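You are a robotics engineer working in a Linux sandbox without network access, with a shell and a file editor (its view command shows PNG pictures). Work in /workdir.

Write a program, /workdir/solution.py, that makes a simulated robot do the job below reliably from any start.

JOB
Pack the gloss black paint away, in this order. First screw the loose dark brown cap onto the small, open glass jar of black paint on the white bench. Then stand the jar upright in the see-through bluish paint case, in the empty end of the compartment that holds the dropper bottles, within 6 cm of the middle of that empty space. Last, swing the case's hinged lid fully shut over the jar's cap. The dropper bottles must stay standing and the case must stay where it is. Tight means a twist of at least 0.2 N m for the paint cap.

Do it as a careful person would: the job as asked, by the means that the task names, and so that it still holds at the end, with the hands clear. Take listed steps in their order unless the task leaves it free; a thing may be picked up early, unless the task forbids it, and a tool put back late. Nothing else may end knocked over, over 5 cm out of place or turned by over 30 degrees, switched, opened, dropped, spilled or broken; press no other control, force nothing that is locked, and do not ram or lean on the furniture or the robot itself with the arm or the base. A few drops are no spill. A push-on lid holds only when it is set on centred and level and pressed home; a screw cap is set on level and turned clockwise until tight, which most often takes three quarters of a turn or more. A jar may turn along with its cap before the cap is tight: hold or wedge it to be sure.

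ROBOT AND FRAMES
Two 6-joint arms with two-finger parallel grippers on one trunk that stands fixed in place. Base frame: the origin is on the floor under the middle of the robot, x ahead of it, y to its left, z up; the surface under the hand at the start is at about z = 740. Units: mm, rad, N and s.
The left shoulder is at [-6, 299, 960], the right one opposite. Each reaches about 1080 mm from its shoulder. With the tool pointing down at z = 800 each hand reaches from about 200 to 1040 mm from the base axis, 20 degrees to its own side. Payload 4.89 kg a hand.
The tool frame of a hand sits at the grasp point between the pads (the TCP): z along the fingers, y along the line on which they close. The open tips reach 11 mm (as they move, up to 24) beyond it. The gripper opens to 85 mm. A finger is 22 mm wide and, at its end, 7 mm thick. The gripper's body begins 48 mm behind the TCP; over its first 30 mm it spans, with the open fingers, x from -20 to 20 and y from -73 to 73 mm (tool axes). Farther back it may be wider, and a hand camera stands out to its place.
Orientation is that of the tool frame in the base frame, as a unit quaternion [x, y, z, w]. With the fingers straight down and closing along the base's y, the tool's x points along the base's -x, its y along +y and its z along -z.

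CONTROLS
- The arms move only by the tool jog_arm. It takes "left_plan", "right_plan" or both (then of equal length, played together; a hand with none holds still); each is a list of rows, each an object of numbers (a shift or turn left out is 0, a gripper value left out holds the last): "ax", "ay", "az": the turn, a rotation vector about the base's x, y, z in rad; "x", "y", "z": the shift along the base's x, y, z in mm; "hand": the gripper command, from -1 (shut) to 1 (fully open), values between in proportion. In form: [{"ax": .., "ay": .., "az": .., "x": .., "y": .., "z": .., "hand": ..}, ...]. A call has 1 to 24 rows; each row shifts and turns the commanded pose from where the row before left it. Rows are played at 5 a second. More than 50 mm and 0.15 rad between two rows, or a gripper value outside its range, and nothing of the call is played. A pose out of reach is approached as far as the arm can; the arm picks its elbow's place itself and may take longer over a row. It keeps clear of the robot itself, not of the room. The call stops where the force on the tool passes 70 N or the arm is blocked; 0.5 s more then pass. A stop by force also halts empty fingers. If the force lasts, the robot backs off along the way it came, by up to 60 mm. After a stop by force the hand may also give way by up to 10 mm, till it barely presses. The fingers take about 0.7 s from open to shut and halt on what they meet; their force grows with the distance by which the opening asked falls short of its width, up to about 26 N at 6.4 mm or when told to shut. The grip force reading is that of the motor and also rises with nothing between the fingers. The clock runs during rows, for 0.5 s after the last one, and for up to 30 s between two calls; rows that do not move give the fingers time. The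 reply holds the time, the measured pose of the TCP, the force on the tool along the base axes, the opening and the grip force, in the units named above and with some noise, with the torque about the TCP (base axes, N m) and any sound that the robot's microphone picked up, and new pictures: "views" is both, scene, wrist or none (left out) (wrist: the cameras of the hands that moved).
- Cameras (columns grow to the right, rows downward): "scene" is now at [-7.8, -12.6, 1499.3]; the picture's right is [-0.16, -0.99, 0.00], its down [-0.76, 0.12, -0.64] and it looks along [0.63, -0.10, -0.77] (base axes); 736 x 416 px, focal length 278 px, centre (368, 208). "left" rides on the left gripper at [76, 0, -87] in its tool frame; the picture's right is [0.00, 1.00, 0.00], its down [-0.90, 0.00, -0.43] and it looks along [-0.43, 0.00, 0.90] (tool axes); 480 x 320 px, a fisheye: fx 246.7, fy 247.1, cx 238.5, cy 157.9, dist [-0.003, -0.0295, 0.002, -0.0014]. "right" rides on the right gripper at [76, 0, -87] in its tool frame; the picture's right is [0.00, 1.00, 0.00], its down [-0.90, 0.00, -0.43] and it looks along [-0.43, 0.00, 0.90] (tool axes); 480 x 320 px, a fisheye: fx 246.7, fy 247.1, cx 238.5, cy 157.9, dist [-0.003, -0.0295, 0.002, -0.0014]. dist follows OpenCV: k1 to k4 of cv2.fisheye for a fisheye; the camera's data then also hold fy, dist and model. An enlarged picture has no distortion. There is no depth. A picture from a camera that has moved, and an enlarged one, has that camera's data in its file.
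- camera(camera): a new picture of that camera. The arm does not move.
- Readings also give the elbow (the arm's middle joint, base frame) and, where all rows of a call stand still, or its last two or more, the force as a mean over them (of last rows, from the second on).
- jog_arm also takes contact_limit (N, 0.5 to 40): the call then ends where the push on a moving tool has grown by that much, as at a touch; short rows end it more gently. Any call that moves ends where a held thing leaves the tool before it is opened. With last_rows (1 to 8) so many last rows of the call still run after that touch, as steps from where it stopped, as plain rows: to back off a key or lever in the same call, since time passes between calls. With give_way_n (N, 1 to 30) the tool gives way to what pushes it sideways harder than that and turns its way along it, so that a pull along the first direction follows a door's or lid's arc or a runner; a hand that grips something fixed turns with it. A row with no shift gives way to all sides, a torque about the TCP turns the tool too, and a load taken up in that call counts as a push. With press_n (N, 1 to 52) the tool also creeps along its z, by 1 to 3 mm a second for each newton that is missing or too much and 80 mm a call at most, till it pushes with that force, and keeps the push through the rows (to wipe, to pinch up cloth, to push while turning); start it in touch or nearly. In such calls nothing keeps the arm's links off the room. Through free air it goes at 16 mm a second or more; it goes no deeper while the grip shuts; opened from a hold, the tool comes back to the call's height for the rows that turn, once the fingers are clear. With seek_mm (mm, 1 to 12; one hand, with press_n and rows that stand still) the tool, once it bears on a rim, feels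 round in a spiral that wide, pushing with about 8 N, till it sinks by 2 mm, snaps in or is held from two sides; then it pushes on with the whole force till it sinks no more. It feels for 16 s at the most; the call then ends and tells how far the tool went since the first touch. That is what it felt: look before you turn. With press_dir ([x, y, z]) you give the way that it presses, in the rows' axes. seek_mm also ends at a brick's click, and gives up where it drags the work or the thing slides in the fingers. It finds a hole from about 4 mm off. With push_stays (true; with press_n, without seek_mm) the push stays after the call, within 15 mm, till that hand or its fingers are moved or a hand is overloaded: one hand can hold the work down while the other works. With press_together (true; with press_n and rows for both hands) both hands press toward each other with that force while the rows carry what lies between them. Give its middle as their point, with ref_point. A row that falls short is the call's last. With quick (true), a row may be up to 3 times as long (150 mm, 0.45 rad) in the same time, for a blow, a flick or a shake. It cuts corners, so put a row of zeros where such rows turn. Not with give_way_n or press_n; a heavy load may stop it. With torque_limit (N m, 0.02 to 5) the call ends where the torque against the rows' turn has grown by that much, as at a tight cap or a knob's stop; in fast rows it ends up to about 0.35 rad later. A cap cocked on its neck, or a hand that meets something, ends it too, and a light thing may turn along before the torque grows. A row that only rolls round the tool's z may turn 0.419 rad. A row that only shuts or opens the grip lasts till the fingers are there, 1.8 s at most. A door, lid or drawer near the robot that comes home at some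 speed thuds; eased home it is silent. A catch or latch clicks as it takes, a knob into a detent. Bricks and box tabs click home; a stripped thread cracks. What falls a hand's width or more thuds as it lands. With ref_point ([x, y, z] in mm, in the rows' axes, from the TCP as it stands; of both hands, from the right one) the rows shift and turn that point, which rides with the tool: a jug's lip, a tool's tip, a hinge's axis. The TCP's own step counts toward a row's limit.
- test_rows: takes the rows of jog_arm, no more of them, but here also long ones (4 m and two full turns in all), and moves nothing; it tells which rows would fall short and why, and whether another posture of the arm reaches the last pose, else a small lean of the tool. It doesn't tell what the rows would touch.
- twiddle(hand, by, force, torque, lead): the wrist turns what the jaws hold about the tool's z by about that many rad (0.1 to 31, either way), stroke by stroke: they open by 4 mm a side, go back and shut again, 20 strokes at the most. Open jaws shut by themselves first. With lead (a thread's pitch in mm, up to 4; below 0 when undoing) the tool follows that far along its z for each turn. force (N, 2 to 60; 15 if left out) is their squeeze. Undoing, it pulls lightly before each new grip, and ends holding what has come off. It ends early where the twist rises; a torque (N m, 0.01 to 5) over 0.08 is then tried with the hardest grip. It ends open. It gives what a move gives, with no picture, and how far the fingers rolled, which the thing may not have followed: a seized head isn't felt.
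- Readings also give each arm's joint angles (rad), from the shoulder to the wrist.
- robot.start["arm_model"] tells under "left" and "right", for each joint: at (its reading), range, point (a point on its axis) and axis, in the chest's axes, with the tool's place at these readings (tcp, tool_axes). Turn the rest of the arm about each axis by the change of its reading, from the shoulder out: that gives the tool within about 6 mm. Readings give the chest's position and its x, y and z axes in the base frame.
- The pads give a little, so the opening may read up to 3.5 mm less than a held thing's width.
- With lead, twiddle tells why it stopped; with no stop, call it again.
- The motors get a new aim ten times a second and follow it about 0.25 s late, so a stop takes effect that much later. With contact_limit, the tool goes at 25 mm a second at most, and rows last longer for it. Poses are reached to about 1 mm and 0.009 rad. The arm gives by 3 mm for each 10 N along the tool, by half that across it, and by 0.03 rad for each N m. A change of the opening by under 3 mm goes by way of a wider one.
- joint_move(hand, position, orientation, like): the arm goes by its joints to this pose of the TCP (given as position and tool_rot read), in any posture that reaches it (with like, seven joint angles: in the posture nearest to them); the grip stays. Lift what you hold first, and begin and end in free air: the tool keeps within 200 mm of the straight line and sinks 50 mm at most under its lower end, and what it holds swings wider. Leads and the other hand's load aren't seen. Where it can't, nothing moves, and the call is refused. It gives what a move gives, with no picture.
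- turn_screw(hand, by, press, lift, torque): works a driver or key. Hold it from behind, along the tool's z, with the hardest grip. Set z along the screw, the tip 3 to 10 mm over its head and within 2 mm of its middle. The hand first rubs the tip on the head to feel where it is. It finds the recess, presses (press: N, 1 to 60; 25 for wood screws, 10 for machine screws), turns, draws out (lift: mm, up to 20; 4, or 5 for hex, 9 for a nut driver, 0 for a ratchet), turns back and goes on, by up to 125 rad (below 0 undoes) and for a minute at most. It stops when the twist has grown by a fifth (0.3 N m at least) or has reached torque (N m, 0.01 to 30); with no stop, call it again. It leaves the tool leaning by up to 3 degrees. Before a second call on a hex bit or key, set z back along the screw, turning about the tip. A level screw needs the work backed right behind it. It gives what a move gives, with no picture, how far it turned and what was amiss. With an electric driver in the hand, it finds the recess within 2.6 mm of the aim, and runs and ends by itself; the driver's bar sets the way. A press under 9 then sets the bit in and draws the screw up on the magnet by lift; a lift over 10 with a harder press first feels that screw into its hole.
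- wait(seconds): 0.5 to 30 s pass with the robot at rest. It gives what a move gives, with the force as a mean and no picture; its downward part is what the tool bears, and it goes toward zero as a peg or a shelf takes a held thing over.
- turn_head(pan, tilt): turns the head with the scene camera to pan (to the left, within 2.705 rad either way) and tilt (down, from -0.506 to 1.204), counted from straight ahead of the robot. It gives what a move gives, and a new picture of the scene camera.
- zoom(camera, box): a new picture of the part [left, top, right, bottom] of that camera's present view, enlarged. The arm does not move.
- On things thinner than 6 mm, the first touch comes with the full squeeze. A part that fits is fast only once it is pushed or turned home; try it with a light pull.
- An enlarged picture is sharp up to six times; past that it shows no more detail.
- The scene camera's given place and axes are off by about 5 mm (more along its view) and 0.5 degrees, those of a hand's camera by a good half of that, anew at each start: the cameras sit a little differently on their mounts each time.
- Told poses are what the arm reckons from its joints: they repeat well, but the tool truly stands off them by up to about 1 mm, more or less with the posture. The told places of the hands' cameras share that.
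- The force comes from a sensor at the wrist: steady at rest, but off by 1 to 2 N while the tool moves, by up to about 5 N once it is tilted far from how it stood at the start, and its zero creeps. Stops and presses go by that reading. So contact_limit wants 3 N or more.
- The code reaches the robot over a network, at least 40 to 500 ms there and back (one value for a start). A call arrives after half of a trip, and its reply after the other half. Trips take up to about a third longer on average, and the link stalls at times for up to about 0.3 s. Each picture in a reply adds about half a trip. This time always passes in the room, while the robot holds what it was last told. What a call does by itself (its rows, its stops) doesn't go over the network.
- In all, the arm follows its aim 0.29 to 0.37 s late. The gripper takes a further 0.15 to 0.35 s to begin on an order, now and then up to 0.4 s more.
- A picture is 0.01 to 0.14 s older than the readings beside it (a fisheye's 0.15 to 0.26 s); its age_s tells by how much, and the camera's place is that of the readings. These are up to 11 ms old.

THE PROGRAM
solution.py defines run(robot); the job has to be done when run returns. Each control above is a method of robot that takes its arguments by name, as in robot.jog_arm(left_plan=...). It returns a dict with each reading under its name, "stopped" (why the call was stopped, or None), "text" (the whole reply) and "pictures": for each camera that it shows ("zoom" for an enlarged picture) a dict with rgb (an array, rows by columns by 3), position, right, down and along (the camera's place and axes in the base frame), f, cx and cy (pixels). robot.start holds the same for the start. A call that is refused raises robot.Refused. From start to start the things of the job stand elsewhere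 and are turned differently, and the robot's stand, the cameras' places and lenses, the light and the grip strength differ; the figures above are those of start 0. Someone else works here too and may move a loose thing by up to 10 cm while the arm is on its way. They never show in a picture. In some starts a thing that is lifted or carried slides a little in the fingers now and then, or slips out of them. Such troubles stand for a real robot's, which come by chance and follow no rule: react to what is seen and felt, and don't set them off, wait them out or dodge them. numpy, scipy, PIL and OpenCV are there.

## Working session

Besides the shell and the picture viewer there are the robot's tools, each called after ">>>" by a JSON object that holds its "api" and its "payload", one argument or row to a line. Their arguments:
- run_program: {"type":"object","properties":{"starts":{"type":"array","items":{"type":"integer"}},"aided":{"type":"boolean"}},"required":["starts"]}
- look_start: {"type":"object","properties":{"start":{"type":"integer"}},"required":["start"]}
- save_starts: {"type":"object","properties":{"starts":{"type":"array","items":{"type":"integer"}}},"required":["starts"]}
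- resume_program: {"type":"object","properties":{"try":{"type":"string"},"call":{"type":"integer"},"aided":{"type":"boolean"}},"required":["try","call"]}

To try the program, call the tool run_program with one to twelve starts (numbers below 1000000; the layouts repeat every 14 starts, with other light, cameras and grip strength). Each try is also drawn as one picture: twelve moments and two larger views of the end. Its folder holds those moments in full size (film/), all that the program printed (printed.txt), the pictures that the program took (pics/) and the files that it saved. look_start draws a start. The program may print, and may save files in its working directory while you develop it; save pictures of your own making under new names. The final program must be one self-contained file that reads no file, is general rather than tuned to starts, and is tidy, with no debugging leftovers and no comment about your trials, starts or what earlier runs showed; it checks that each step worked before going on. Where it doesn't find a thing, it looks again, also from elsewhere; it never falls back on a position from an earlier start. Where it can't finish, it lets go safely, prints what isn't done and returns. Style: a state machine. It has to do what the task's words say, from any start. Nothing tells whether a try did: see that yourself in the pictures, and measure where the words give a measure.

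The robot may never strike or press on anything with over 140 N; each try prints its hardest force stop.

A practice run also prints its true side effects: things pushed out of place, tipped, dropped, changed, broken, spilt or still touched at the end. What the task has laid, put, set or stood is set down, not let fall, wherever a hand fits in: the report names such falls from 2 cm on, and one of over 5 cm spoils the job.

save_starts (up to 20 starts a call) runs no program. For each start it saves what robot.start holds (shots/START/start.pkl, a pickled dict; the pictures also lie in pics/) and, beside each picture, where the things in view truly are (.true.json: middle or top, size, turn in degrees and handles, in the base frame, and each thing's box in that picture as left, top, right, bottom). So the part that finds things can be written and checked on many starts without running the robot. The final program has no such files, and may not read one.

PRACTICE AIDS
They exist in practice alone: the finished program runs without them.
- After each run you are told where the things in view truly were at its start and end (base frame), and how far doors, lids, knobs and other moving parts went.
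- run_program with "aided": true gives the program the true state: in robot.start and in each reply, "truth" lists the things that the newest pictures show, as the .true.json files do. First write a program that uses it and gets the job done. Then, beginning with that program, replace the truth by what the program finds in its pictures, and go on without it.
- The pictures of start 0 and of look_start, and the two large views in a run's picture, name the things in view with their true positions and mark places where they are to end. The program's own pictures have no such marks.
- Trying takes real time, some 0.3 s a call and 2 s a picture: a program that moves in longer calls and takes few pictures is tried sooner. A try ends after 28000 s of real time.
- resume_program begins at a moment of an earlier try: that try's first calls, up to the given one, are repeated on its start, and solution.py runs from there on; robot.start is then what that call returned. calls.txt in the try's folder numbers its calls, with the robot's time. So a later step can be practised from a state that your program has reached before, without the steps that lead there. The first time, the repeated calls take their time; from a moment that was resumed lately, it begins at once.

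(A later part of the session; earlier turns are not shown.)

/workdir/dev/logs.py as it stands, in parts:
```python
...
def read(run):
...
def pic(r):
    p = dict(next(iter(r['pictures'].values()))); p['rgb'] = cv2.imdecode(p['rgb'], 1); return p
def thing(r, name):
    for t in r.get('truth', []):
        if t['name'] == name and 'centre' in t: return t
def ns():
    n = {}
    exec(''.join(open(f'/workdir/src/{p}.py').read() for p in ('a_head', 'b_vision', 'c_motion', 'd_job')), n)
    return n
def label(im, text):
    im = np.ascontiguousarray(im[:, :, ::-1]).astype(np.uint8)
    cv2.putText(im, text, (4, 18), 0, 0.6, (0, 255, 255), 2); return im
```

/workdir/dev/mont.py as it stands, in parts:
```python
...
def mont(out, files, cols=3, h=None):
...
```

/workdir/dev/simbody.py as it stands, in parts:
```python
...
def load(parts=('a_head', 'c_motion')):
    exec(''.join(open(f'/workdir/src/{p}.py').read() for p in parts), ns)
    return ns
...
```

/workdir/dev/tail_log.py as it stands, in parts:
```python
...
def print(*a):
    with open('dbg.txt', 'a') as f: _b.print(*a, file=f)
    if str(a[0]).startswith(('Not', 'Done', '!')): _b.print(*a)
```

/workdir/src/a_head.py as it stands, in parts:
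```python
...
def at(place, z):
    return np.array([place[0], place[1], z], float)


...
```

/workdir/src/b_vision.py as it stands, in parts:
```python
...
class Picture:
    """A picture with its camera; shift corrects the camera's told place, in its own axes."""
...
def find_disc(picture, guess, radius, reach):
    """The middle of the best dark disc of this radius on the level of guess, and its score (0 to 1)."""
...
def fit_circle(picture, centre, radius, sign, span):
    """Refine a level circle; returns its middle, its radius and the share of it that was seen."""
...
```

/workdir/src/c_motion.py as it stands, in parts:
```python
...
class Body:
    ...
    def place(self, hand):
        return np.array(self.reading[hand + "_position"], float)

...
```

```bash
cd /workdir && cat src/c_motion.py
```

```text
# ---------------------------------------------------------------- arms

def hand_balls(width):
    """Balls (x, y, z, radius in the tool frame) that cover a hand opened to this width."""
    half = width / 2
    tip = FINGER_TIP - 13 * (width / 85) ** 3
    balls = [(0, 0, -72, 26), (0, 0, -105, 42), (0, 0, -145, 44), (0, 0, -190, 44),
             (45, 0, -105, 18), (CAMERA_OUT + 4, 0, -96, 26)]
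    for side in (-1, 1):
        for x in (-7, 7):
            balls += [(x, side * (half + 3.5), tip - z, 4.5) for z in (4.5, 16, 28)]
            balls.append((x, side * (half + 9), tip - 42, 10))
        balls += [(0, side * (half / 2 + 27), tip - 57, 16), (0, side * (half / 2 + 36), tip - 72, 17),
                  (0, side * 50, -72, 20)]
    return np.array(balls, float)


class Arm:
    """Closed-form posture of one arm, elbow up, as it stands at the start."""

    def __init__(self, start, hand):
        model = start["arm_model"][hand]
        point = np.array(model["point"]) + start["chest position"]
        tcp = np.array(model["tcp"]) + start["chest position"]
        normal = np.array(model["axis"][1])
        self.base = point[0]
        self.upper, self.fore = (np.linalg.norm(np.cross(point[b] - point[a], normal))
                                 for a, b in ((1, 3), (3, 4)))
        self.offset = (point[5] - point[0]) @ normal
        self.wrist = abs((point[6] - point[5]) @ model["axis"][5])
        self.tool = abs((tcp - point[5]) @ model["axis"][6])

    def posture(self, place, axes):
        """The last joint's roll and balls that cover the links; None if out of easy reach."""
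        centre = place - self.tool * axes[:, 2]
        out = centre - self.base
        distance = np.hypot(out[0], out[1])
        if distance < abs(self.offset) + 90:
            return None
        plane = np.arctan2(out[1], out[0]) - np.arcsin(self.offset / distance)
        ahead, normal = heading(plane), heading(plane + np.pi / 2)
        link = np.cross(axes[:, 2], normal)
        if np.linalg.norm(link) < 0.35:
            return None
        link = unit(link)
        second = centre - self.wrist * link
        first = second - self.offset * normal
        span = np.linalg.norm(first - self.base)
        if not 200 < span < self.upper + self.fore - 3:
            return None
        rise = (np.arctan2(first[2] - self.base[2], (first - self.base) @ ahead)
                + np.arccos((self.upper ** 2 + span ** 2 - self.fore ** 2) / (2 * self.upper * span)))
        elbow = self.base + self.upper * (np.cos(rise) * ahead + np.sin(rise) * UP)
        side = self.offset * normal
        links = [(self.base + side, elbow + side, 62, 7), (elbow, first, 50, 8),
                 (first - 0.15 * side, second + 0.1 * side, 48, 4), (second, centre + 15 * link, 48, 3)]
        balls = np.vstack([np.column_stack([np.linspace(a, b, n), np.full(n, r)]) for a, b, r, n in links])
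        roll = np.arctan2(np.cross(axes[:, 0], link) @ axes[:, 2], -link @ axes[:, 0])
        return roll, balls


class Body:
    """The robot: its latest readings, and moves that keep clear of the things it knows of."""

    def __init__(self, robot):
        self.robot = robot
        self.reading = robot.start
        self.arms = {hand: Arm(robot.start, hand) for hand in ("left", "right")}
        self.case = None
        self.loose = {}             # name: ball (x, y, z, radius) of a small thing standing free
        self.load = {"left": 0.0, "right": 0.0}     # how far a held thing reaches beyond the TCP
        self.clicks = 0

    def call(self, control, **arguments):
        reply = getattr(self.robot, control)(**arguments)
        if "left_position" in reply:
            self.reading = reply
        self.clicks += "click" in str(reply.get("heard", ""))
        return reply

    def place(self, hand):
        return np.array(self.reading[hand + "_position"], float)

    def axes(self, hand):
        return Rotation.from_quat(self.reading[hand + "_tool_rot"]).as_matrix()

    def width(self, hand):
        return self.reading[hand + "_width"]

    def balls(self, hand, place, axes, width):
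        """Balls that cover the whole arm in this pose; None if it can't take the pose."""
        posture = self.arms[hand].posture(place, axes)
        if posture is None or abs(posture[0]) > np.pi - 0.08:
            return None
        local = hand_balls(width)
        if self.load[hand]:
            ring = [(11 * np.cos(a), 11 * np.sin(a), self.load[hand] - 6, 6) for a in np.arange(8) * np.pi / 4]
            local = np.vstack([local, ring])
        return np.vstack([np.column_stack([local[:, :3] @ axes.T + place, local[:, 3]]), posture[1]])

    def room(self, hand, place, axes, width=None, spare=()):
        """The least gap between the arm in this pose and anything known, but for the names in spare."""
        balls = self.balls(hand, place, axes, self.width(hand) if width is None else width)
        if balls is None:
            return -np.inf
        centres, radii = balls[:, :3], balls[:, 3]
        gaps = [np.inf]
        if "bench" not in spare:
            gaps.append((centres[:, 2] - radii).min() - BENCH)
        if self.case and "case" not in spare:
            gaps.append((self.case.distance(centres) - radii).min())
        for name, (x, y, top, radius) in self.loose.items():
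            if name not in spare:
                beside = np.hypot(centres[:, 0] - x, centres[:, 1] - y) - radius
                gaps.append((np.maximum(beside, centres[:, 2] - top) - radii).min())
        other = "right" if hand == "left" else "left"
        if other not in spare:
            theirs = self.balls(other, self.place(other), self.axes(other), self.width(other))
            if theirs is not None:
                between = np.linalg.norm(centres[:, None] - theirs[:, :3], axis=2)
                gaps.append((between - radii[:, None] - theirs[:, 3]).min() - 15)
        return min(gaps)

    def roll(self, hand, place, axes):
        posture = self.arms[hand].posture(place, axes)
        return None if posture is None else posture[0]

    def line(self, hand, start, end, step):
        """Poses from start to end, at most a row apart, turning the way the last joint allows."""
        (place, axes), (goal, goal_axes) = start, end
        swing = np.cross(axes[:, 2], goal_axes[:, 2])
        swing *= np.arctan2(np.linalg.norm(swing), axes[:, 2] @ goal_axes[:, 2]) / (np.linalg.norm(swing) + 1e-12)
        twist = Rotation.from_matrix((turn(swing) @ axes).T @ goal_axes).as_rotvec()[2]
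        rolls = self.roll(hand, place, axes), self.roll(hand, goal, goal_axes)
        if None not in rolls:
            twist += 2 * np.pi * np.round((rolls[1] - rolls[0] - twist) / (2 * np.pi))
        count = int(np.ceil(max(np.linalg.norm(goal - place) / step, np.hypot(np.linalg.norm(swing), twist) / 0.14, 1)))
        shares = np.ones(1) if count == 1 else np.r_[0.5, np.ones(count - 1), 0.5]
        return [(place + s * (goal - place), turn(s * swing) @ axes @ turn(s * twist * UP))
                for s in np.cumsum(shares) / shares.sum()]

    def jog(self, hand, rows, **options):
        """Play rows; returns why they were stopped, or None."""
        for first in range(0, len(rows), 24):
            stopped = self.call("jog_arm", **{hand + "_plan": rows[first:first + 24]}, **options)["stopped"]
            if stopped:
                return stopped
        return None

    def follow(self, hand, poses, rest=0, **options):
        """Go through poses that lie at most a row apart, then stand still for some rows."""
        rows, before = [], (self.place(hand), self.axes(hand))
        for pose in poses:
            change = np.r_[pose[0] - before[0], Rotation.from_matrix(pose[1] @ before[1].T).as_rotvec()]
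            rows.append(dict(zip(("x", "y", "z", "ax", "ay", "az"), change.tolist())))
            before = pose
        return self.jog(hand, rows + [{"x": 0.0}] * rest, **options)

    def move(self, hand, place, axes=None, step=30, **options):
        """Go straight to a pose; returns why the move was stopped, or None."""
        start = self.place(hand), self.axes(hand)
        end = np.asarray(place, float), start[1] if axes is None else axes
        return self.follow(hand, self.line(hand, start, end, step), **options)

    def route(self, hand, place, axes, spare=(), margin=4):
        """Corner poses of the lowest free way to a pose; None if there is none."""
        start, end = (self.place(hand), self.axes(hand)), (np.asarray(place, float), axes)
        margin = min(margin, self.room(hand, *start, spare=spare) - 0.5, self.room(hand, *end, spare=spare) - 0.5)
        if margin == -np.inf:
            return None
        ways = [[end]]
        for z in (HOVER, BENCH + 130, BENCH + 200, BENCH + 370):
            high_start, high_end = at(start[0], max(z, start[0][2])), at(place, max(z, place[2]))
            ways.append([(high_start, start[1]), (high_end, axes), end])
            if self.case:
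                for u in (-40, -120):
                    via = (high_start + high_end) / 2
                    via = via + min(0, u - self.case.local(via)[0]) * self.case.u
                    ways.append([(high_start, start[1]), (via, start[1]), (via, axes), (high_end, axes), end])
        for way in ways:
            legs = zip([start] + way, way)
            if all(self.room(hand, *pose, spare=spare) >= margin
                   for leg in legs for pose in self.line(hand, *leg, 15)):
                return way
        return None

    def travel(self, hand, place, axes, step=40, spare=(), rest=0):
        """Go to a pose round the known things; returns why the hand stopped short, or None."""
        way = self.route(hand, place, axes, spare)
        if way is None:
            return "no free way"
        poses, start = [], (self.place(hand), self.axes(hand))
        for corner in way:
            if np.linalg.norm(corner[0] - start[0]) > 0.01 or not np.allclose(corner[1], start[1]):
                poses += self.line(hand, start, corner, step)
            start = corner
        stopped = self.follow(hand, poses, rest=max(rest, not poses))
        if not stopped and np.linalg.norm(self.place(hand) - place) > 4:
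            stopped = self.move(hand, place, axes, rest=2)
            if not stopped and np.linalg.norm(self.place(hand) - place) > 4:
                return "fell short"
        return stopped

    def settle(self, hand, place, axes, within=0.35):
        """Work off what the joints' friction leaves between the tool and its aim."""
        for _ in range(5):
            if apart(self.place(hand), place) < within and abs(self.place(hand)[2] - place[2]) < 1:
                break
            self.move(hand, self.place(hand) + 0.8 * (place - self.place(hand)), axes)

    def grip(self, hand, width):
        """Open to a width, or shut with the whole force if it is 0; returns the opening."""
        self.jog(hand, [{"hand": float(width / 42.5 - 1)}])
        return self.width(hand)
```

```bash
cd /workdir && cat src/d_job.py dev/tail_truth.py dev/tail_log.py dev/build.sh dev/logs.py dev/simbody.py dev/show.py
```

```text
# ---------------------------------------------------------------- the job

class Job:
    """The state machine: each state does one step, checks it and returns the next state."""

    def __init__(self, robot):
        self.body = Body(robot)
        self.shift = np.zeros(3)        # correction of the left camera's told place
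        self.jar = self.cap = self.spot = None

    def run(self):
        state, visits = self.find_case, {}
        try:
            while state:
                visits[state] = visits.get(state, 0) + 1
                if visits[state] > 3:
                    raise Trouble(f"{state.__name__} keeps failing")
                print(state.__name__, self.body.reading["time"])
                state = state()
        except Trouble as trouble:
            print("Not done:", trouble)

    # ---- helpers

    def go(self, hand, place, axes, **options):
        stopped = self.body.travel(hand, place, axes, **options)
        if stopped:
            raise Trouble(f"the {hand} hand did not get there: {stopped}")

    def picture(self, camera):
        data = self.body.call("camera", camera=camera)["pictures"][camera]
        return Picture(data, self.shift if camera == "left" else (0, 0, 0))

    def close_up(self, camera, point, size):
        """An enlarged picture that shows size mm to each side of point."""
        whole = self.picture(camera)
        middle = whole.project(point)
        half = whole.data["f"] * size / np.linalg.norm(point - whole.place)
        limit = np.array(whole.rgb.shape[1::-1])
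        low = np.clip(middle - half, 0, limit - 2 * half)
        box = [int(edge) for edge in np.r_[low, low + 2 * half]]
        data = self.body.call("zoom", camera=camera, box=box)["pictures"]["zoom"]
        return Picture(data, self.shift if camera == "left" else (0, 0, 0))

    def best_yaw(self, pose_at, wanted, width=None, spare=(), skip=lambda yaw: False):
        """The yaw near wanted whose pose leaves the left arm room; None if none does."""
        best = (-np.inf, None)
        for yaw in wanted + np.radians(np.arange(-180, 180, 10)):
            pose = pose_at(yaw)
            room = self.body.room("left", *pose, width, spare)
            if room > 2 and not skip(yaw) and abs(self.body.roll("left", *pose)) < ROLL_LIMIT:
                rear = max(0, self.body.case.local(pose[0])[0] - 40)
                best = max(best, (min(room, 20) - 6 * abs(yaw - wanted) - 0.15 * rear, yaw))
        return best[1]

    def look_down(self, place, wanted, skip=lambda yaw: False):
        """Bring the left camera straight over place and return its enlarged picture."""
        def pose_at(yaw):
            return at(place + CAMERA_OUT * heading(yaw), HOVER), tool_axes(yaw)
        yaw = self.best_yaw(pose_at, wanted, spare=("cap", "jar"), skip=skip)
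        if yaw is None:
            raise Trouble("no place to look from")
        self.go("left", *pose_at(yaw), rest=2, spare=("cap", "jar"))
        return self.close_up("left", place, 30)

    def stroke(self):
        """The longest clockwise stroke (first yaw, angle) that the left hand has room for on the jar."""
        place, step = at(self.jar, BENCH + CAPPED_HEIGHT - CAP_HEIGHT + CAP_GRIP), np.radians(10)
        yaws = self.body.case.yaw + np.arange(18, -19, -1) * step
        free = [self.body.room("left", place, tool_axes(yaw), 50, ("jar", "cap")) > 5
                and abs(self.body.roll("left", place, tool_axes(yaw))) < ROLL_LIMIT for yaw in yaws]
        best = (0, 0, None)
        for first in range(len(yaws)):
            count = 0
            while count < 19 and first + count < len(yaws) and free[first + count]:
                count += 1
            best = max(best, (count, -abs(first + count / 2 - 18.5), yaws[first]), key=lambda b: b[:2])
        return best[2], (best[0] - 1) * step

    # ---- states

    def measure_jar(self):
        """Look into the jar from two sides, which also tells how the camera truly sits."""
        body = self.body
        self.shift = np.zeros(3)
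        guess = at(self.jar, BENCH + JAR_HEIGHT)
        first = self.look_down(guess, body.case.yaw)
        seen = see_jar(first, guess)
        if seen is None:
            return self.survey
        yaw = yaw_of(body.axes("left"))
        second = self.look_down(guess, body.case.yaw + np.pi / 2, skip=lambda other: abs(wrap(other - yaw)) < 1.3)
        again = see_jar(second, guess)
        if again is None:
            return self.survey
        level = np.linalg.svd(first.axes[2:])[2][1:].T
        self.shift = level @ np.linalg.solve(((first.axes - second.axes) @ level)[:2], (again - seen)[:2])
        self.jar = seen + first.axes @ self.shift
        print("  shift", self.shift.round(2), "jar", self.jar.round(2))
        body.loose["jar"] = (*self.jar[:2], BENCH + JAR_HEIGHT, JAR_RADIUS)
        return self.take_cap

    def take_cap(self):
        body = self.body
        wanted = self.stroke()[0]
        guess = at(self.cap, BENCH + CAP_HEIGHT)
        self.cap = see_cap(self.look_down(guess, wanted), guess)
        if self.cap is None:
            return self.survey
        place = at(self.cap, BENCH + CAP_GRIP)
        yaw = self.best_yaw(lambda yaw: (place, tool_axes(yaw)), wanted, 56, ("cap", "bench"))
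        axes = tool_axes(yaw)
        body.grip("left", 56)
        self.go("left", at(place, place[2] + 25), axes, spare=("cap",), rest=1)
        self.close_up("left", self.cap, 30)
        if body.move("left", place, axes, step=5, contact_limit=5):
            return self.survey
        body.settle("left", place, axes)
        print("  at", body.place("left"), "width", body.grip("left", 0))
        if not 29 < body.width("left") < 35:
            body.grip("left", 56)
            return self.survey
        self.held = axes.T @ (at(self.cap, BENCH) - body.place("left"))
        self.held[1] = 0
        self.close_up("left", self.cap - 8 * UP, 30)
        body.loose.pop("cap", None)
        body.load["left"] = CAP_GRIP
        body.move("left", at(place, HOVER), step=15, rest=1)
        self.close_up("left", body.place("left") - 18 * UP, 30)
        return self.set_cap

    def set_cap(self):
        body = self.body
        yaw = self.stroke()[0]
        guess = at(self.jar, BENCH + JAR_HEIGHT)
        seen = see_jar(self.look_down(guess, yaw), guess)
        print("  width", body.width("left"))
        if seen is None:
            raise Trouble("jar gone")
        self.jar = seen
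        axes = tool_axes(yaw)
        on_rim = at(self.jar, BENCH + JAR_HEIGHT) - axes @ self.held
        self.go("left", at(on_rim, HOVER), axes, spare=("jar",), rest=1)
        self.close_up("left", body.place("left") - 35 * UP, 42)
        body.move("left", on_rim + 4 * UP, axes, step=4)
        body.settle("left", on_rim + 3 * UP, axes)
        print("  aim", on_rim.round(2), body.place("left"))
        body.move("left", body.place("left") - (SEAT_DEPTH + 7) * UP, step=2, contact_limit=4)
        print("  touch", body.place("left"), body.width("left"))
        if body.place("left")[2] > on_rim[2] - SEAT_DEPTH / 2:
            print("  seek", body.jog("left", [{"x": 0.0}] * 2, press_n=8, seek_mm=4), body.place("left"))
        if abs(body.place("left")[2] - on_rim[2] + SEAT_DEPTH) > 2.5:
            raise Trouble("cap not seated")
        return self.screw_cap

    def screw_cap(self):
        body = self.body
        self.jar = at(body.place("left"), BENCH)
        first, angle = self.stroke()
        turned = 0
        while True:
            rows = int(np.ceil(angle / 0.2))
            stopped = body.jog("left", [{"az": -angle / rows}] * rows, press_n=12, torque_limit=0.25)
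            turned += angle
            print("  stroke", angle, stopped, body.place("left"), body.reading["left_ft_torque"], body.reading["left_contact_force"])
            place = body.place("left")
            body.jog("left", [{"z": 0.3 * body.reading["left_contact_force"][2]}])
            if turned > 6:
                break
            body.grip("left", 50)
            rows = int(np.ceil(angle / 0.4))
            body.jog("left", [{"az": angle / rows}] * rows)
            body.settle("left", place, tool_axes(first), within=0.6)
            body.grip("left", 0)
        self.close_up("left", body.place("left") - 35 * UP, 42)
        body.loose.pop("jar", None)
        return self.tighten

    def tighten(self):
        body, case = self.body, self.body.case
        hang = CAPPED_HEIGHT - CAP_HEIGHT + CAP_GRIP
        yaw = case.yaw + np.radians(60)
        hold = tool_axes(yaw, np.radians(60))
        grasp = at(self.spot, CASE_RIM + 58)
        back = grasp - 8 * hold[:, 2] - 70 * heading(yaw)
        body.grip("right", 60)
        self.go("right", back, hold)
        body.load["left"] = hang
        axes = tool_axes(yaw + np.pi + 0.25)
        body.move("left", body.place("left") + 12 * UP, step=6)
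        stage = case.world([case.local(self.spot)[0], CASE_SIDE + 85, BENCH + hang + 12])
        self.go("left", stage, axes, step=25, rest=1)
        self.close_up("left", body.place("left") - 35 * UP, 42)
        top = grasp + (hang - 11) * UP
        body.move("left", at(stage, top[2]), axes, step=25)
        body.move("left", top, axes, step=25, rest=1)
        self.close_up("right", grasp + 15 * UP, 45)
        self.close_up("left", body.place("left") - 35 * UP, 42)
        goal = body.place("left") - (hang - 11) * UP - 8 * hold[:, 2]
        print("  in", body.move("right", goal, hold, step=15), goal.round(1), body.place("right"), body.place("left"))
        body.settle("right", goal, hold, within=0.6)
        self.close_up("right", grasp + 15 * UP, 45)
        zero = body.call("wait", seconds=0.5)
        print("  hold", body.grip("right", 0))
        def show(r):
            print("   ", *[np.round(np.array(r[k]) - zero[k], 2) for k in ("left_contact_force", "left_ft_torque", "right_contact_force", "right_ft_torque")], round(yaw_of(body.axes("left")), 3), body.place("left"), r["left_width"], r["right_width"], r["stopped"])
        show(body.call("wait", seconds=0.5))
        twist = turned = 0
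        while twist < TIGHT_TWIST and turned < 0.7:
            step = float(np.clip((TIGHT_TWIST - twist) / 2.0, 0.02, 0.08))
            body.jog("left", [{"az": -step / 2}] * 2 + [{"x": 0.0}] * 3)
            turned += step
            twist = body.reading["left_ft_torque"][2] - zero["left_ft_torque"][2]
            show(body.reading)
        self.close_up("right", grasp + 15 * UP, 45)
        body.grip("right", 60)
        body.move("right", back, hold, step=25)
        return self.stand_jar

    def stand_jar(self):
        body, case = self.body, self.body.case
        axes = tool_axes(case.yaw - np.pi / 2)
        place = at(self.spot, CASE_FLOOR + body.load["left"])
        body.move("left", at(place, body.place("left")[2]), axes)
        body.move("left", place + 20 * UP, axes, step=20)
        print("  down", body.move("left", place - 6 * UP, axes, step=3, contact_limit=4), body.place("left"))
        body.grip("left", 50)
        body.load["left"] = 0
        body.move("left", at(place, CASE_RIM + 40), step=15, rest=1)
        self.close_up("left", at(place, CASE_FLOOR + 30), 45)
        self.go("left", at(place + CAMERA_OUT * heading(case.yaw - np.pi / 2), CASE_RIM + 40), axes, rest=2)
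        self.close_up("left", at(place, CASE_FLOOR + CAPPED_HEIGHT), 30)
        return self.shut_lid

    def shut_lid(self):
        body, case = self.body, self.body.case
        self.go("left", case.world([-60, 380, BENCH + 300]), tool_axes(case.yaw))
        gap, bite, v = 56, 24, -70
        def pose(angle):
            lean = np.clip(np.pi / 2 - angle, -0.1, 0.6)
            axes = turn(-lean * case.v) @ tool_axes(case.yaw + np.pi / 2)
            edge = case.world([CASE_BACK - LID_LENGTH * np.cos(angle), v, CASE_RIM + LID_LENGTH * np.sin(angle)])
            return edge - (gap / 2 - 6) * axes[:, 1] + (bite - 20) * axes[:, 2], axes
        body.grip("right", gap)
        place, axes = pose(LID_OPEN - 0.09)
        self.go("right", place - 70 * axes[:, 2], axes, rest=1)
        self.close_up("right", place, 70)
        print("  on", body.move("right", place, axes, step=5, contact_limit=5))
        for a, b in ((94, 70), (70, 45), (45, 25), (25, 10)):
            print("  swing", body.follow("right", [pose(angle) for angle in np.radians(np.linspace(a, b, 7)[1:])]), body.reading["right_contact_force"], body.reading.get("heard"))
            self.close_up("right", body.place("right"), 60)
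        body.move("right", body.place("right") - 40 * case.u, step=4)
        print("  out", body.reading.get("heard"))
        self.close_up("right", body.place("right"), 60)
        case.lid = 0.0
        axes = tool_axes(case.yaw + np.pi / 2)
        body.move("right", body.place("right") + 40 * UP)
        body.grip("right", 2)
        place = case.world([CASE_FRONT + 15, 0, CASE_RIM + FINGER_TIP])
        self.go("right", place + 30 * UP, axes)
        print("  press", body.move("right", place - 8 * UP, axes, step=2, contact_limit=12), body.place("right"), body.reading.get("heard"))
        body.move("right", place + 150 * UP)
        self.picture("right")
        return None


def run(robot):
    Job(robot).run()


# ======== dev only
def _truth(self, name, key='centre'):
    return self.body.seen.get((name, key))

def _find_case(self):
    body = self.body
    lid = _truth(self, 'paint case lid')
    yaw = np.arctan2(-lid['axis'][0], lid['axis'][1])
    o = np.array(lid['pivot']) - 84 * heading(yaw)
    body.case = case = Case(o[0], o[1], yaw)
    self.spot = case.world([-15, 134, 0])
    self.go('right', np.array([330, -330, 1200.]), tool_axes(0))
    self.picture('scene')
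    self.go('left', case.world([20, 60, 1130]), tool_axes(case.yaw), rest=1)
    self.picture('left')
    return self.survey

def _survey(self):
    body, case = self.body, self.body.case
    self.go('left', case.world([-20, 400, 1020]), tool_axes(case.yaw), rest=1)
    self.picture('left')
    rng = np.random.default_rng(int(body.reading['time'] * 10))
    self.cap = np.array(_truth(self, 'paint cap')['centre']) + rng.normal(0, 2, 3)
    self.jar = np.array(_truth(self, 'paint jar')['centre']) + rng.normal(0, 2, 3)
    self.close_up('left', self.cap, 45); self.close_up('left', self.jar, 45)
    body.loose['jar'] = (*self.jar[:2], BENCH + JAR_HEIGHT, JAR_RADIUS)
    body.loose['cap'] = (*self.cap[:2], BENCH + CAP_HEIGHT, CAP_RADIUS)
    return self.measure_jar
_find_case.__name__ = 'find_case'; _survey.__name__ = 'survey'
Job.find_case = _find_case; Job.survey = _survey


# ======== dev log
import pickle as _pickle, sys as _sys
_call, _init = Body.call, Body.__init__
def _note(self, reply):
    for t in reply.get('truth', []):
        self.seen[(t['name'], 'centre' if 'centre' in t else 'top')] = t
def _new_init(self, robot):
    _init(self, robot); self.seen = {}; self.count = 0; _note(self, robot.start)
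def _new_call(self, control, **arguments):
    reply = _call(self, control, **arguments)
    self.count += 1; _note(self, reply)
    frame, chain = _sys._getframe(1), []
    while frame:
        if isinstance(frame.f_locals.get('self'), Job): chain.append(frame.f_code.co_name)
        frame = frame.f_back
    rec = {k: v for k, v in reply.items() if k not in ('pictures',)}
    rec.update(n=self.count, control=control, arguments=arguments, chain=chain[::-1], reading={k: v for k, v in self.reading.items() if k not in ('pictures', 'truth', 'text', 'arm_model')})
    if reply.get('pictures'):
        rec['pictures'] = {c: dict(p, rgb=cv2.imencode('.png', p['rgb'])[1]) for c, p in reply['pictures'].items()}
    with open('log.pkl', 'ab') as f: _pickle.dump(rec, f)
    return reply
Body.call, Body.__init__ = _new_call, _new_init
import builtins as _b
def print(*a):
    with open('dbg.txt', 'a') as f: _b.print(*a, file=f)
    if str(a[0]).startswith(('Not', 'Done', '!')): _b.print(*a)
#!/bin/bash
cd /workdir; cat src/a_head.py src/b_vision.py src/c_motion.py src/d_job.py > solution.py
for t in "$@"; do cat dev/tail_$t.py >> solution.py; done
python3 -m py_compile solution.py
import pickle, cv2, numpy as np, glob
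def read(run):
    d = run if '/' in run else glob.glob(f'/workdir/runs/{run}*')[0]
    out = []
    with open(d + '/log.pkl', 'rb') as f:
        while True:
            try: r = pickle.load(f)
            except EOFError: break
            out.append(r)
    return out
def pic(r):
    p = dict(next(iter(r['pictures'].values()))); p['rgb'] = cv2.imdecode(p['rgb'], 1); return p
def thing(r, name):
    for t in r.get('truth', []):
        if t['name'] == name and 'centre' in t: return t
def ns():
    n = {}
    exec(''.join(open(f'/workdir/src/{p}.py').read() for p in ('a_head', 'b_vision', 'c_motion', 'd_job')), n)
    return n
def label(im, text):
    im = np.ascontiguousarray(im[:, :, ::-1]).astype(np.uint8)
    cv2.putText(im, text, (4, 18), 0, 0.6, (0, 255, 255), 2); return im
import pickle, numpy as np, sys
ns = {}
def load(parts=('a_head', 'c_motion')):
    exec(''.join(open(f'/workdir/src/{p}.py').read() for p in parts), ns)
    return ns
class Fake:
    def __init__(s, i): s.start = pickle.load(open(f'/workdir/shots/{i}/start.pkl', 'rb'))
CASES = {i: (560, -156, -np.pi/4) for i in (0, 1, 3, 5, 11, 12)}
CASES[2] = (595.4, -120.6, -np.pi/4)
CASES.update({i: (456, 285, 0) for i in (6, 7, 9, 10)}); CASES.update({i: (506, 235, 0) for i in (4, 8, 13)})
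import sys; sys.path.insert(0, '/workdir/dev')
from logs import *
from mont import mont
run = sys.argv[1]; pat = sys.argv[2].split(',') if len(sys.argv) > 2 else ['']; kind = sys.argv[3] if len(sys.argv) > 3 else 'zoom'
ims = [label(pic(r)['rgb'], f"{r['n']} {r['chain'][1] if len(r['chain'])>1 else ''}") for r in read(run) if r.get('pictures') and kind in (r['control'], 'all') and any(p in ' '.join(r['chain']) for p in pat)]
mont('/workdir/dev/m.png', ims, 5, 320)
```

```bash
cd /workdir && cat dev/mont.py; ls runs; nproc; python3 - <<'E'
import sys; sys.path.insert(0,'dev')
from logs import *
from mont import mont
ims=[]
for run in ['010_start11']+[f'011_start{i}' for i in (0,1,2,4,5,6,8,13)]:
    L=read(run)
    k=0
    for r in L:
        if r['control']=='zoom' and 'measure_jar' in r['chain']:
            p=pic(r); ims.append(label(p['rgb'], run[4:]+' '+str(r['n'])))
print(len(ims), ims[0].shape)
mont('/workdir/dev/m.png', ims, 6, 300)
E
```

```text
import sys, cv2, numpy as np
def mont(out, files, cols=3, h=None):
    ims=[cv2.imread(f) if isinstance(f,str) else f for f in files]
    if h: ims=[cv2.resize(i,(int(i.shape[1]*h/i.shape[0]),h),interpolation=cv2.INTER_AREA) for i in ims]
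    rows=[]
    for k in range(0,len(ims),cols):
        r=ims[k:k+cols]; H=max(i.shape[0] for i in r)
        rows.append(np.hstack([np.pad(i,((0,H-i.shape[0]),(0,0),(0,0))) for i in r]))
    W=max(r.shape[1] for r in rows)
    cv2.imwrite(out,np.vstack([np.pad(r,((0,0),(0,W-r.shape[1]),(0,0))) for r in rows]))
if __name__=='__main__':
    mont('/workdir/dev/m.png', sys.argv[3:], int(sys.argv[1]), int(sys.argv[2]) or None)
002_start0
003_start11
004_start11
005_start11
006_start11
007_start11
008_start11
009_start10
010_start11
011_start0
011_start1
011_start13
011_start2
011_start4
011_start5
011_start6
011_start8
2
18 (480, 480, 3)
```

View /workdir/dev/m.png

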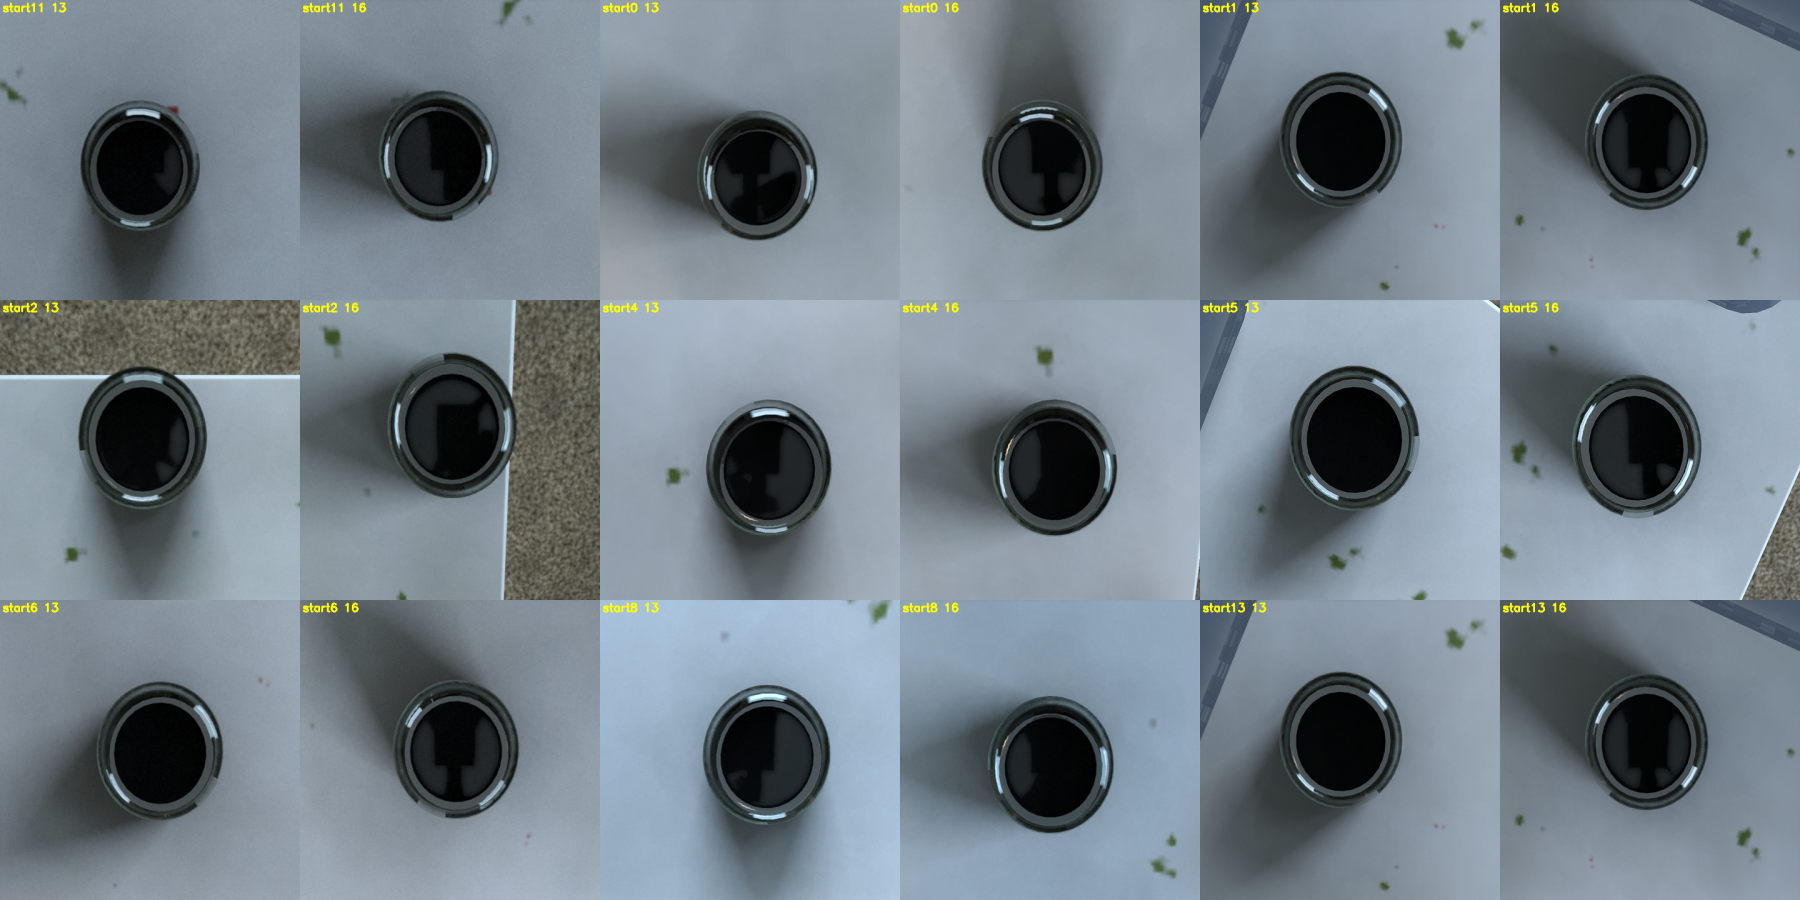

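```bash
cd /workdir && cat > dev/jarfit.py <<'E'
import sys; sys.path.insert(0,'/workdir/dev')
from logs import *
N=ns(); globals().update({k:N[k] for k in N if not k.startswith('__')})
RUNS=['010_start11']+[f'011_start{i}' for i in (0,1,2,4,5,6,8,13)]
def jar_shots(run):
    out=[]; jar=None
    for r in read(run):
        t=thing(r,'paint jar')
        if t: jar=t
        if r['control']=='zoom' and 'look_down' in r['chain'] and ('measure_jar' in r['chain'] or 'set_cap' in r['chain']):
            out.append((r['n'],pic(r),np.array(jar['centre'])))
    return out
if __name__=='__main__':
  for run in RUNS:
    for n,p,c in jar_shots(run):
        P=Picture(p)
        best=[]
        for rad in np.arange(10.4,12.5,0.4):
            cen,s=find_disc(P,at(c,771),rad,20); best.append((round(s,2),round(rad,1),(cen-c)[:2].round(1)))
        s,rad,d=max(best,key=lambda b:b[0])
        c1,r1,s1=fit_circle(P,at(c[:2]+d,771),rad,1,0.9)
        c2,r2,s2=fit_circle(P,at(c1,787),r1*1.005,-1,0.6)
        print(run,n,s,rad,d,'|',(c1-c)[:2].round(2),round(r1,2),round(s1,2),'|',(c2-c)[:2].round(2),round(r2,2),round(s2,2), 'nadir off',(P.place-c)[:2].round(1), round(P.place[2]))
E
python3 dev/jarfit.py
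```

```text
010_start11 13 0.77 11.2 [ 1.2 -5.4] | [ 1.04 -5.17] 11.34 1.0 | [ 1.04 -5.1 ] 11.31 0.9 nadir off [-1.7  0.8] 912
010_start11 16 0.72 11.2 [4.8 1.2] | [4.08 1.42] 11.33 1.0 | [4.03 1.43] 11.29 0.88 nadir off [-2.1  1.2] 911
010_start11 33 0.73 11.2 [4.2 1.2] | [3.93 1.3 ] 11.32 1.0 | [3.89 1.26] 11.28 0.86 nadir off [-1.  -0.4] 911
011_start0 13 0.73 12.4 [0.6 3.6] | [0.59 3.93] 12.98 0.65 | [0.97 3.61] 12.92 0.78 nadir off [-1.5 -3.1] 913
011_start0 16 0.69 11.6 [-4.   3.2] | [-3.66  3.  ] 11.52 0.9 | [-3.7   3.06] 11.51 0.77 nadir off [-1.5 -2.7] 912
011_start0 38 0.68 11.6 [2. 5.] | [2.03 5.01] 11.51 1.0 | [2.08 5.01] 11.49 0.81 nadir off [0.3 1.1] 912
011_start1 13 0.83 11.2 [ 1.8 -2.4] | [ 1.52 -2.08] 11.5 1.0 | [ 1.38 -1.98] 11.47 0.86 nadir off [0.1 0. ] 911
011_start1 16 0.63 11.2 [1.8 1.2] | [1.77 1.15] 11.49 1.0 | [1.64 1.07] 11.46 0.86 nadir off [-0.3  0.3] 913
011_start1 33 0.64 11.2 [1.8 1.2] | [1.87 1.16] 11.47 1.0 | [1.73 1.06] 11.45 0.84 nadir off [ 0.2 -0.2] 912
011_start2 13 0.77 11.6 [-1.6  1.4] | [-1.74  1.27] 12.04 1.0 | [-1.76  1.29] 12.09 0.78 nadir off [-0.4  1.8] 911
011_start2 16 0.74 12.0 [-2.6 -2. ] | [-2.61 -1.48] 12.01 1.0 | [-2.61 -1.49] 12.04 0.82 nadir off [-0.6  1.9] 912
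011_start2 35 0.76 12.0 [-2.6 -1.4] | [-2.52 -1.43] 12.03 1.0 | [-2.51 -1.44] 12.08 0.78 nadir off [-0.3 -0.8] 912
011_start4 13 0.71 12.0 [5.2 3.4] | [4.85 3.36] 12.04 0.95 | [4.91 3.36] 12.06 0.89 nadir off [-1.6 -0.6] 912
011_start4 16 0.75 12.0 [-2.6  5.8] | [-2.6   5.65] 12.03 1.0 | [-2.55  5.72] 12.06 0.74 nadir off [-2.9 -1.2] 912
011_start4 38 0.8 11.6 [-2.8  5.6] | [-2.93  5.63] 12.02 1.0 | [-2.96  5.7 ] 12.06 0.72 nadir off [0.8 1. ] 912
011_start5 13 0.85 12.0 [-3.2 -0.2] | [-3.   -0.06] 12.23 1.0 | [-2.99  0.09] 12.27 0.79 nadir off [-2.6 -0.4] 912
011_start5 16 0.7 12.0 [ 1.6 -2. ] | [ 1.32 -2.16] 12.23 1.0 | [ 1.19 -2.1 ] 12.25 0.88 nadir off [-3.7 -0.5] 912
011_start5 34 0.67 12.4 [ 1.8 -1.8] | [ 1.36 -1.99] 12.23 1.0 | [ 1.2  -1.92] 12.26 0.8 nadir off [-2.5 -2.5] 912
011_start6 13 0.87 11.6 [0.2 2. ] | [0.15 1.83] 11.92 1.0 | [0.16 1.9 ] 11.95 0.82 nadir off [ 0.4 -1. ] 912
011_start6 16 0.68 12.0 [-2.  1.] | [-2.05  1.02] 11.9 1.0 | [-2.1   1.03] 11.93 0.83 nadir off [ 0.2 -0.7] 911
011_start6 33 0.76 12.0 [-0.8  1.6] | [-0.91  1.43] 11.91 1.0 | [-0.95  1.47] 11.93 0.8 nadir off [ 0.  -2.3] 912
011_start8 13 0.74 12.0 [3.4 1.6] | [3.11 1.51] 12.05 1.0 | [3.16 1.45] 12.08 0.84 nadir off [-0.4 -2.5] 912
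011_start8 16 0.79 12.0 [0.4 4. ] | [-0.06  3.8 ] 12.06 1.0 | [-0.03  3.81] 12.11 0.79 nadir off [-0.1 -1.6] 912
011_start8 33 0.81 11.6 [0.2 3.8] | [0.13 3.47] 12.06 1.0 | [0.1  3.51] 12.1 0.71 nadir off [ 3.  -0.7] 911
011_start13 13 0.83 11.2 [ 1.8 -2.4] | [ 1.52 -2.08] 11.5 1.0 | [ 1.38 -1.98] 11.47 0.86 nadir off [0.1 0. ] 911
011_start13 16 0.63 11.2 [1.8 1.2] | [1.77 1.15] 11.49 1.0 | [1.64 1.07] 11.46 0.86 nadir off [-0.3  0.3] 913
011_start13 33 0.64 11.2 [1.8 1.2] | [1.87 1.16] 11.47 1.0 | [1.73 1.06] 11.45 0.84 nadir off [ 0.2 -0.2] 912
```

```bash
cd /workdir && sed -i "s|d = run if '/' in run else glob.glob(f'/workdir/runs/{run}\*')\[0\]|d = run if '/' in run else sorted(glob.glob(f'/workdir/runs/{run}*'))[0]|" dev/logs.py && grep glob dev/logs.py && python3 - <<'E'
import sys; sys.path.insert(0,'dev')
from jarfit import *
for run in RUNS:
    L=read(run)
    jar=[thing(r,'paint jar') for r in L if thing(r,'paint jar')][0]; cap=[thing(r,'paint cap') for r in L if thing(r,'paint cap')][0]
    s=''
    for r in L:
        if r['control']=='zoom' and 'look_down' in r['chain'] and 'take_cap' in r['chain']:
            P=Picture(pic(r)); c=np.array(cap['centre'])
            cen,sc=find_disc(P,at(c,756),16.5,20); cen,rad,sh=fit_circle(P,cen,16.5,1,1.5); s=(rad,sh)
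    n,p,c=jar_shots(run)[1]; P=Picture(p)
    s2,rad,d=max([(lambda x:(x[1],rad,x[0]))(find_disc(P,at(c,771),rad,20)) for rad in np.arange(10.4,12.5,0.4)],key=lambda b:b[0])
    c1,r1,s1=fit_circle(P,d,rad,1,0.9)
    print(run, jar['size'], cap['size'], np.round(s,2), round(r1,2), round(p['f']), [r for r in L if r.get('pictures') and 'left' in r['pictures']][0]['pictures']['left']['f'])
E
sed -n 1,60p shots/0/pics/000_scene.true.json | tr -d ' \n' | cut -c1-1500
```

```text
import pickle, cv2, numpy as np, glob
    d = run if '/' in run else sorted(glob.glob(f'/workdir/runs/{run}*'))[0]
010_start11 [34.0, 34.0, 47.0] [33.0, 33.0, 17.0] [15.62  1.  ] 11.33 785 246.7
011_start0 [34.0, 34.0, 47.0] [33.0, 33.0, 17.0] [15.85  1.  ] 11.52 790 246.7
011_start1 [34.0, 34.0, 47.0] [33.0, 33.0, 17.0] [16.15  1.  ] 11.73 790 246.7
011_start2 [34.0, 34.0, 47.0] [33.0, 33.0, 17.0] [16.51  1.  ] 12.01 789 246.7
011_start4 [34.0, 34.0, 47.0] [33.0, 33.0, 17.0] [16.43  1.  ] 12.03 790 246.7
011_start5 [34.0, 34.0, 47.0] [33.0, 33.0, 17.0] [16.75  1.  ] 12.23 789 246.7
011_start6 [34.0, 34.0, 47.0] [33.0, 33.0, 17.0] [16.36  1.  ] 11.9 783 246.7
011_start8 [34.0, 34.0, 47.0] [33.0, 33.0, 17.0] [16.54  1.  ] 12.06 790 246.7
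011_start13 [34.0, 34.0, 47.0] [33.0, 33.0, 17.0] [15.8  1. ] 11.49 796 246.7
{"time_s":0.0,"things":[{"name":"paintjar","centre":[785.0,10.0,763.0],"size":[34.0,34.0,47.0],"yaw":-99.0,"tilt":0,"foot_top_z":[740.0,787.0],"box":[328,170,337,183]},{"name":"paintcase","top":[560.0,-156.0,744.0],"size":[150.0,360.0],"yaw":135.0},{"name":"paintcaselid","centre":[634.0,-231.0,948.0],"handles":[[650.0,-247.0,1061.0]],"moves":"turns","axis":[0.71,0.71,0.0],"pivot":[619.0,-215.0,826.0],"now":100.0,"shut_open":[0.0,100.0],"box":[356,102,481,215]}]}
```

```bash
cd /workdir && python3 - <<'E'
import sys; sys.path.insert(0,'dev')
from logs import *
from mont import mont
ims=[]
for i in (0,1,2,3,4,6,7,8,9,10,12,13):
    s=pickle.load(open(f'shots/{i}/start.pkl','rb'))
    ims.append(label(s['pictures']['scene']['rgb'], f"{i} {s['head pan, tilt']}"))
mont('dev/m.png', ims, 3, 380)
E
```

```text
(no output)
```

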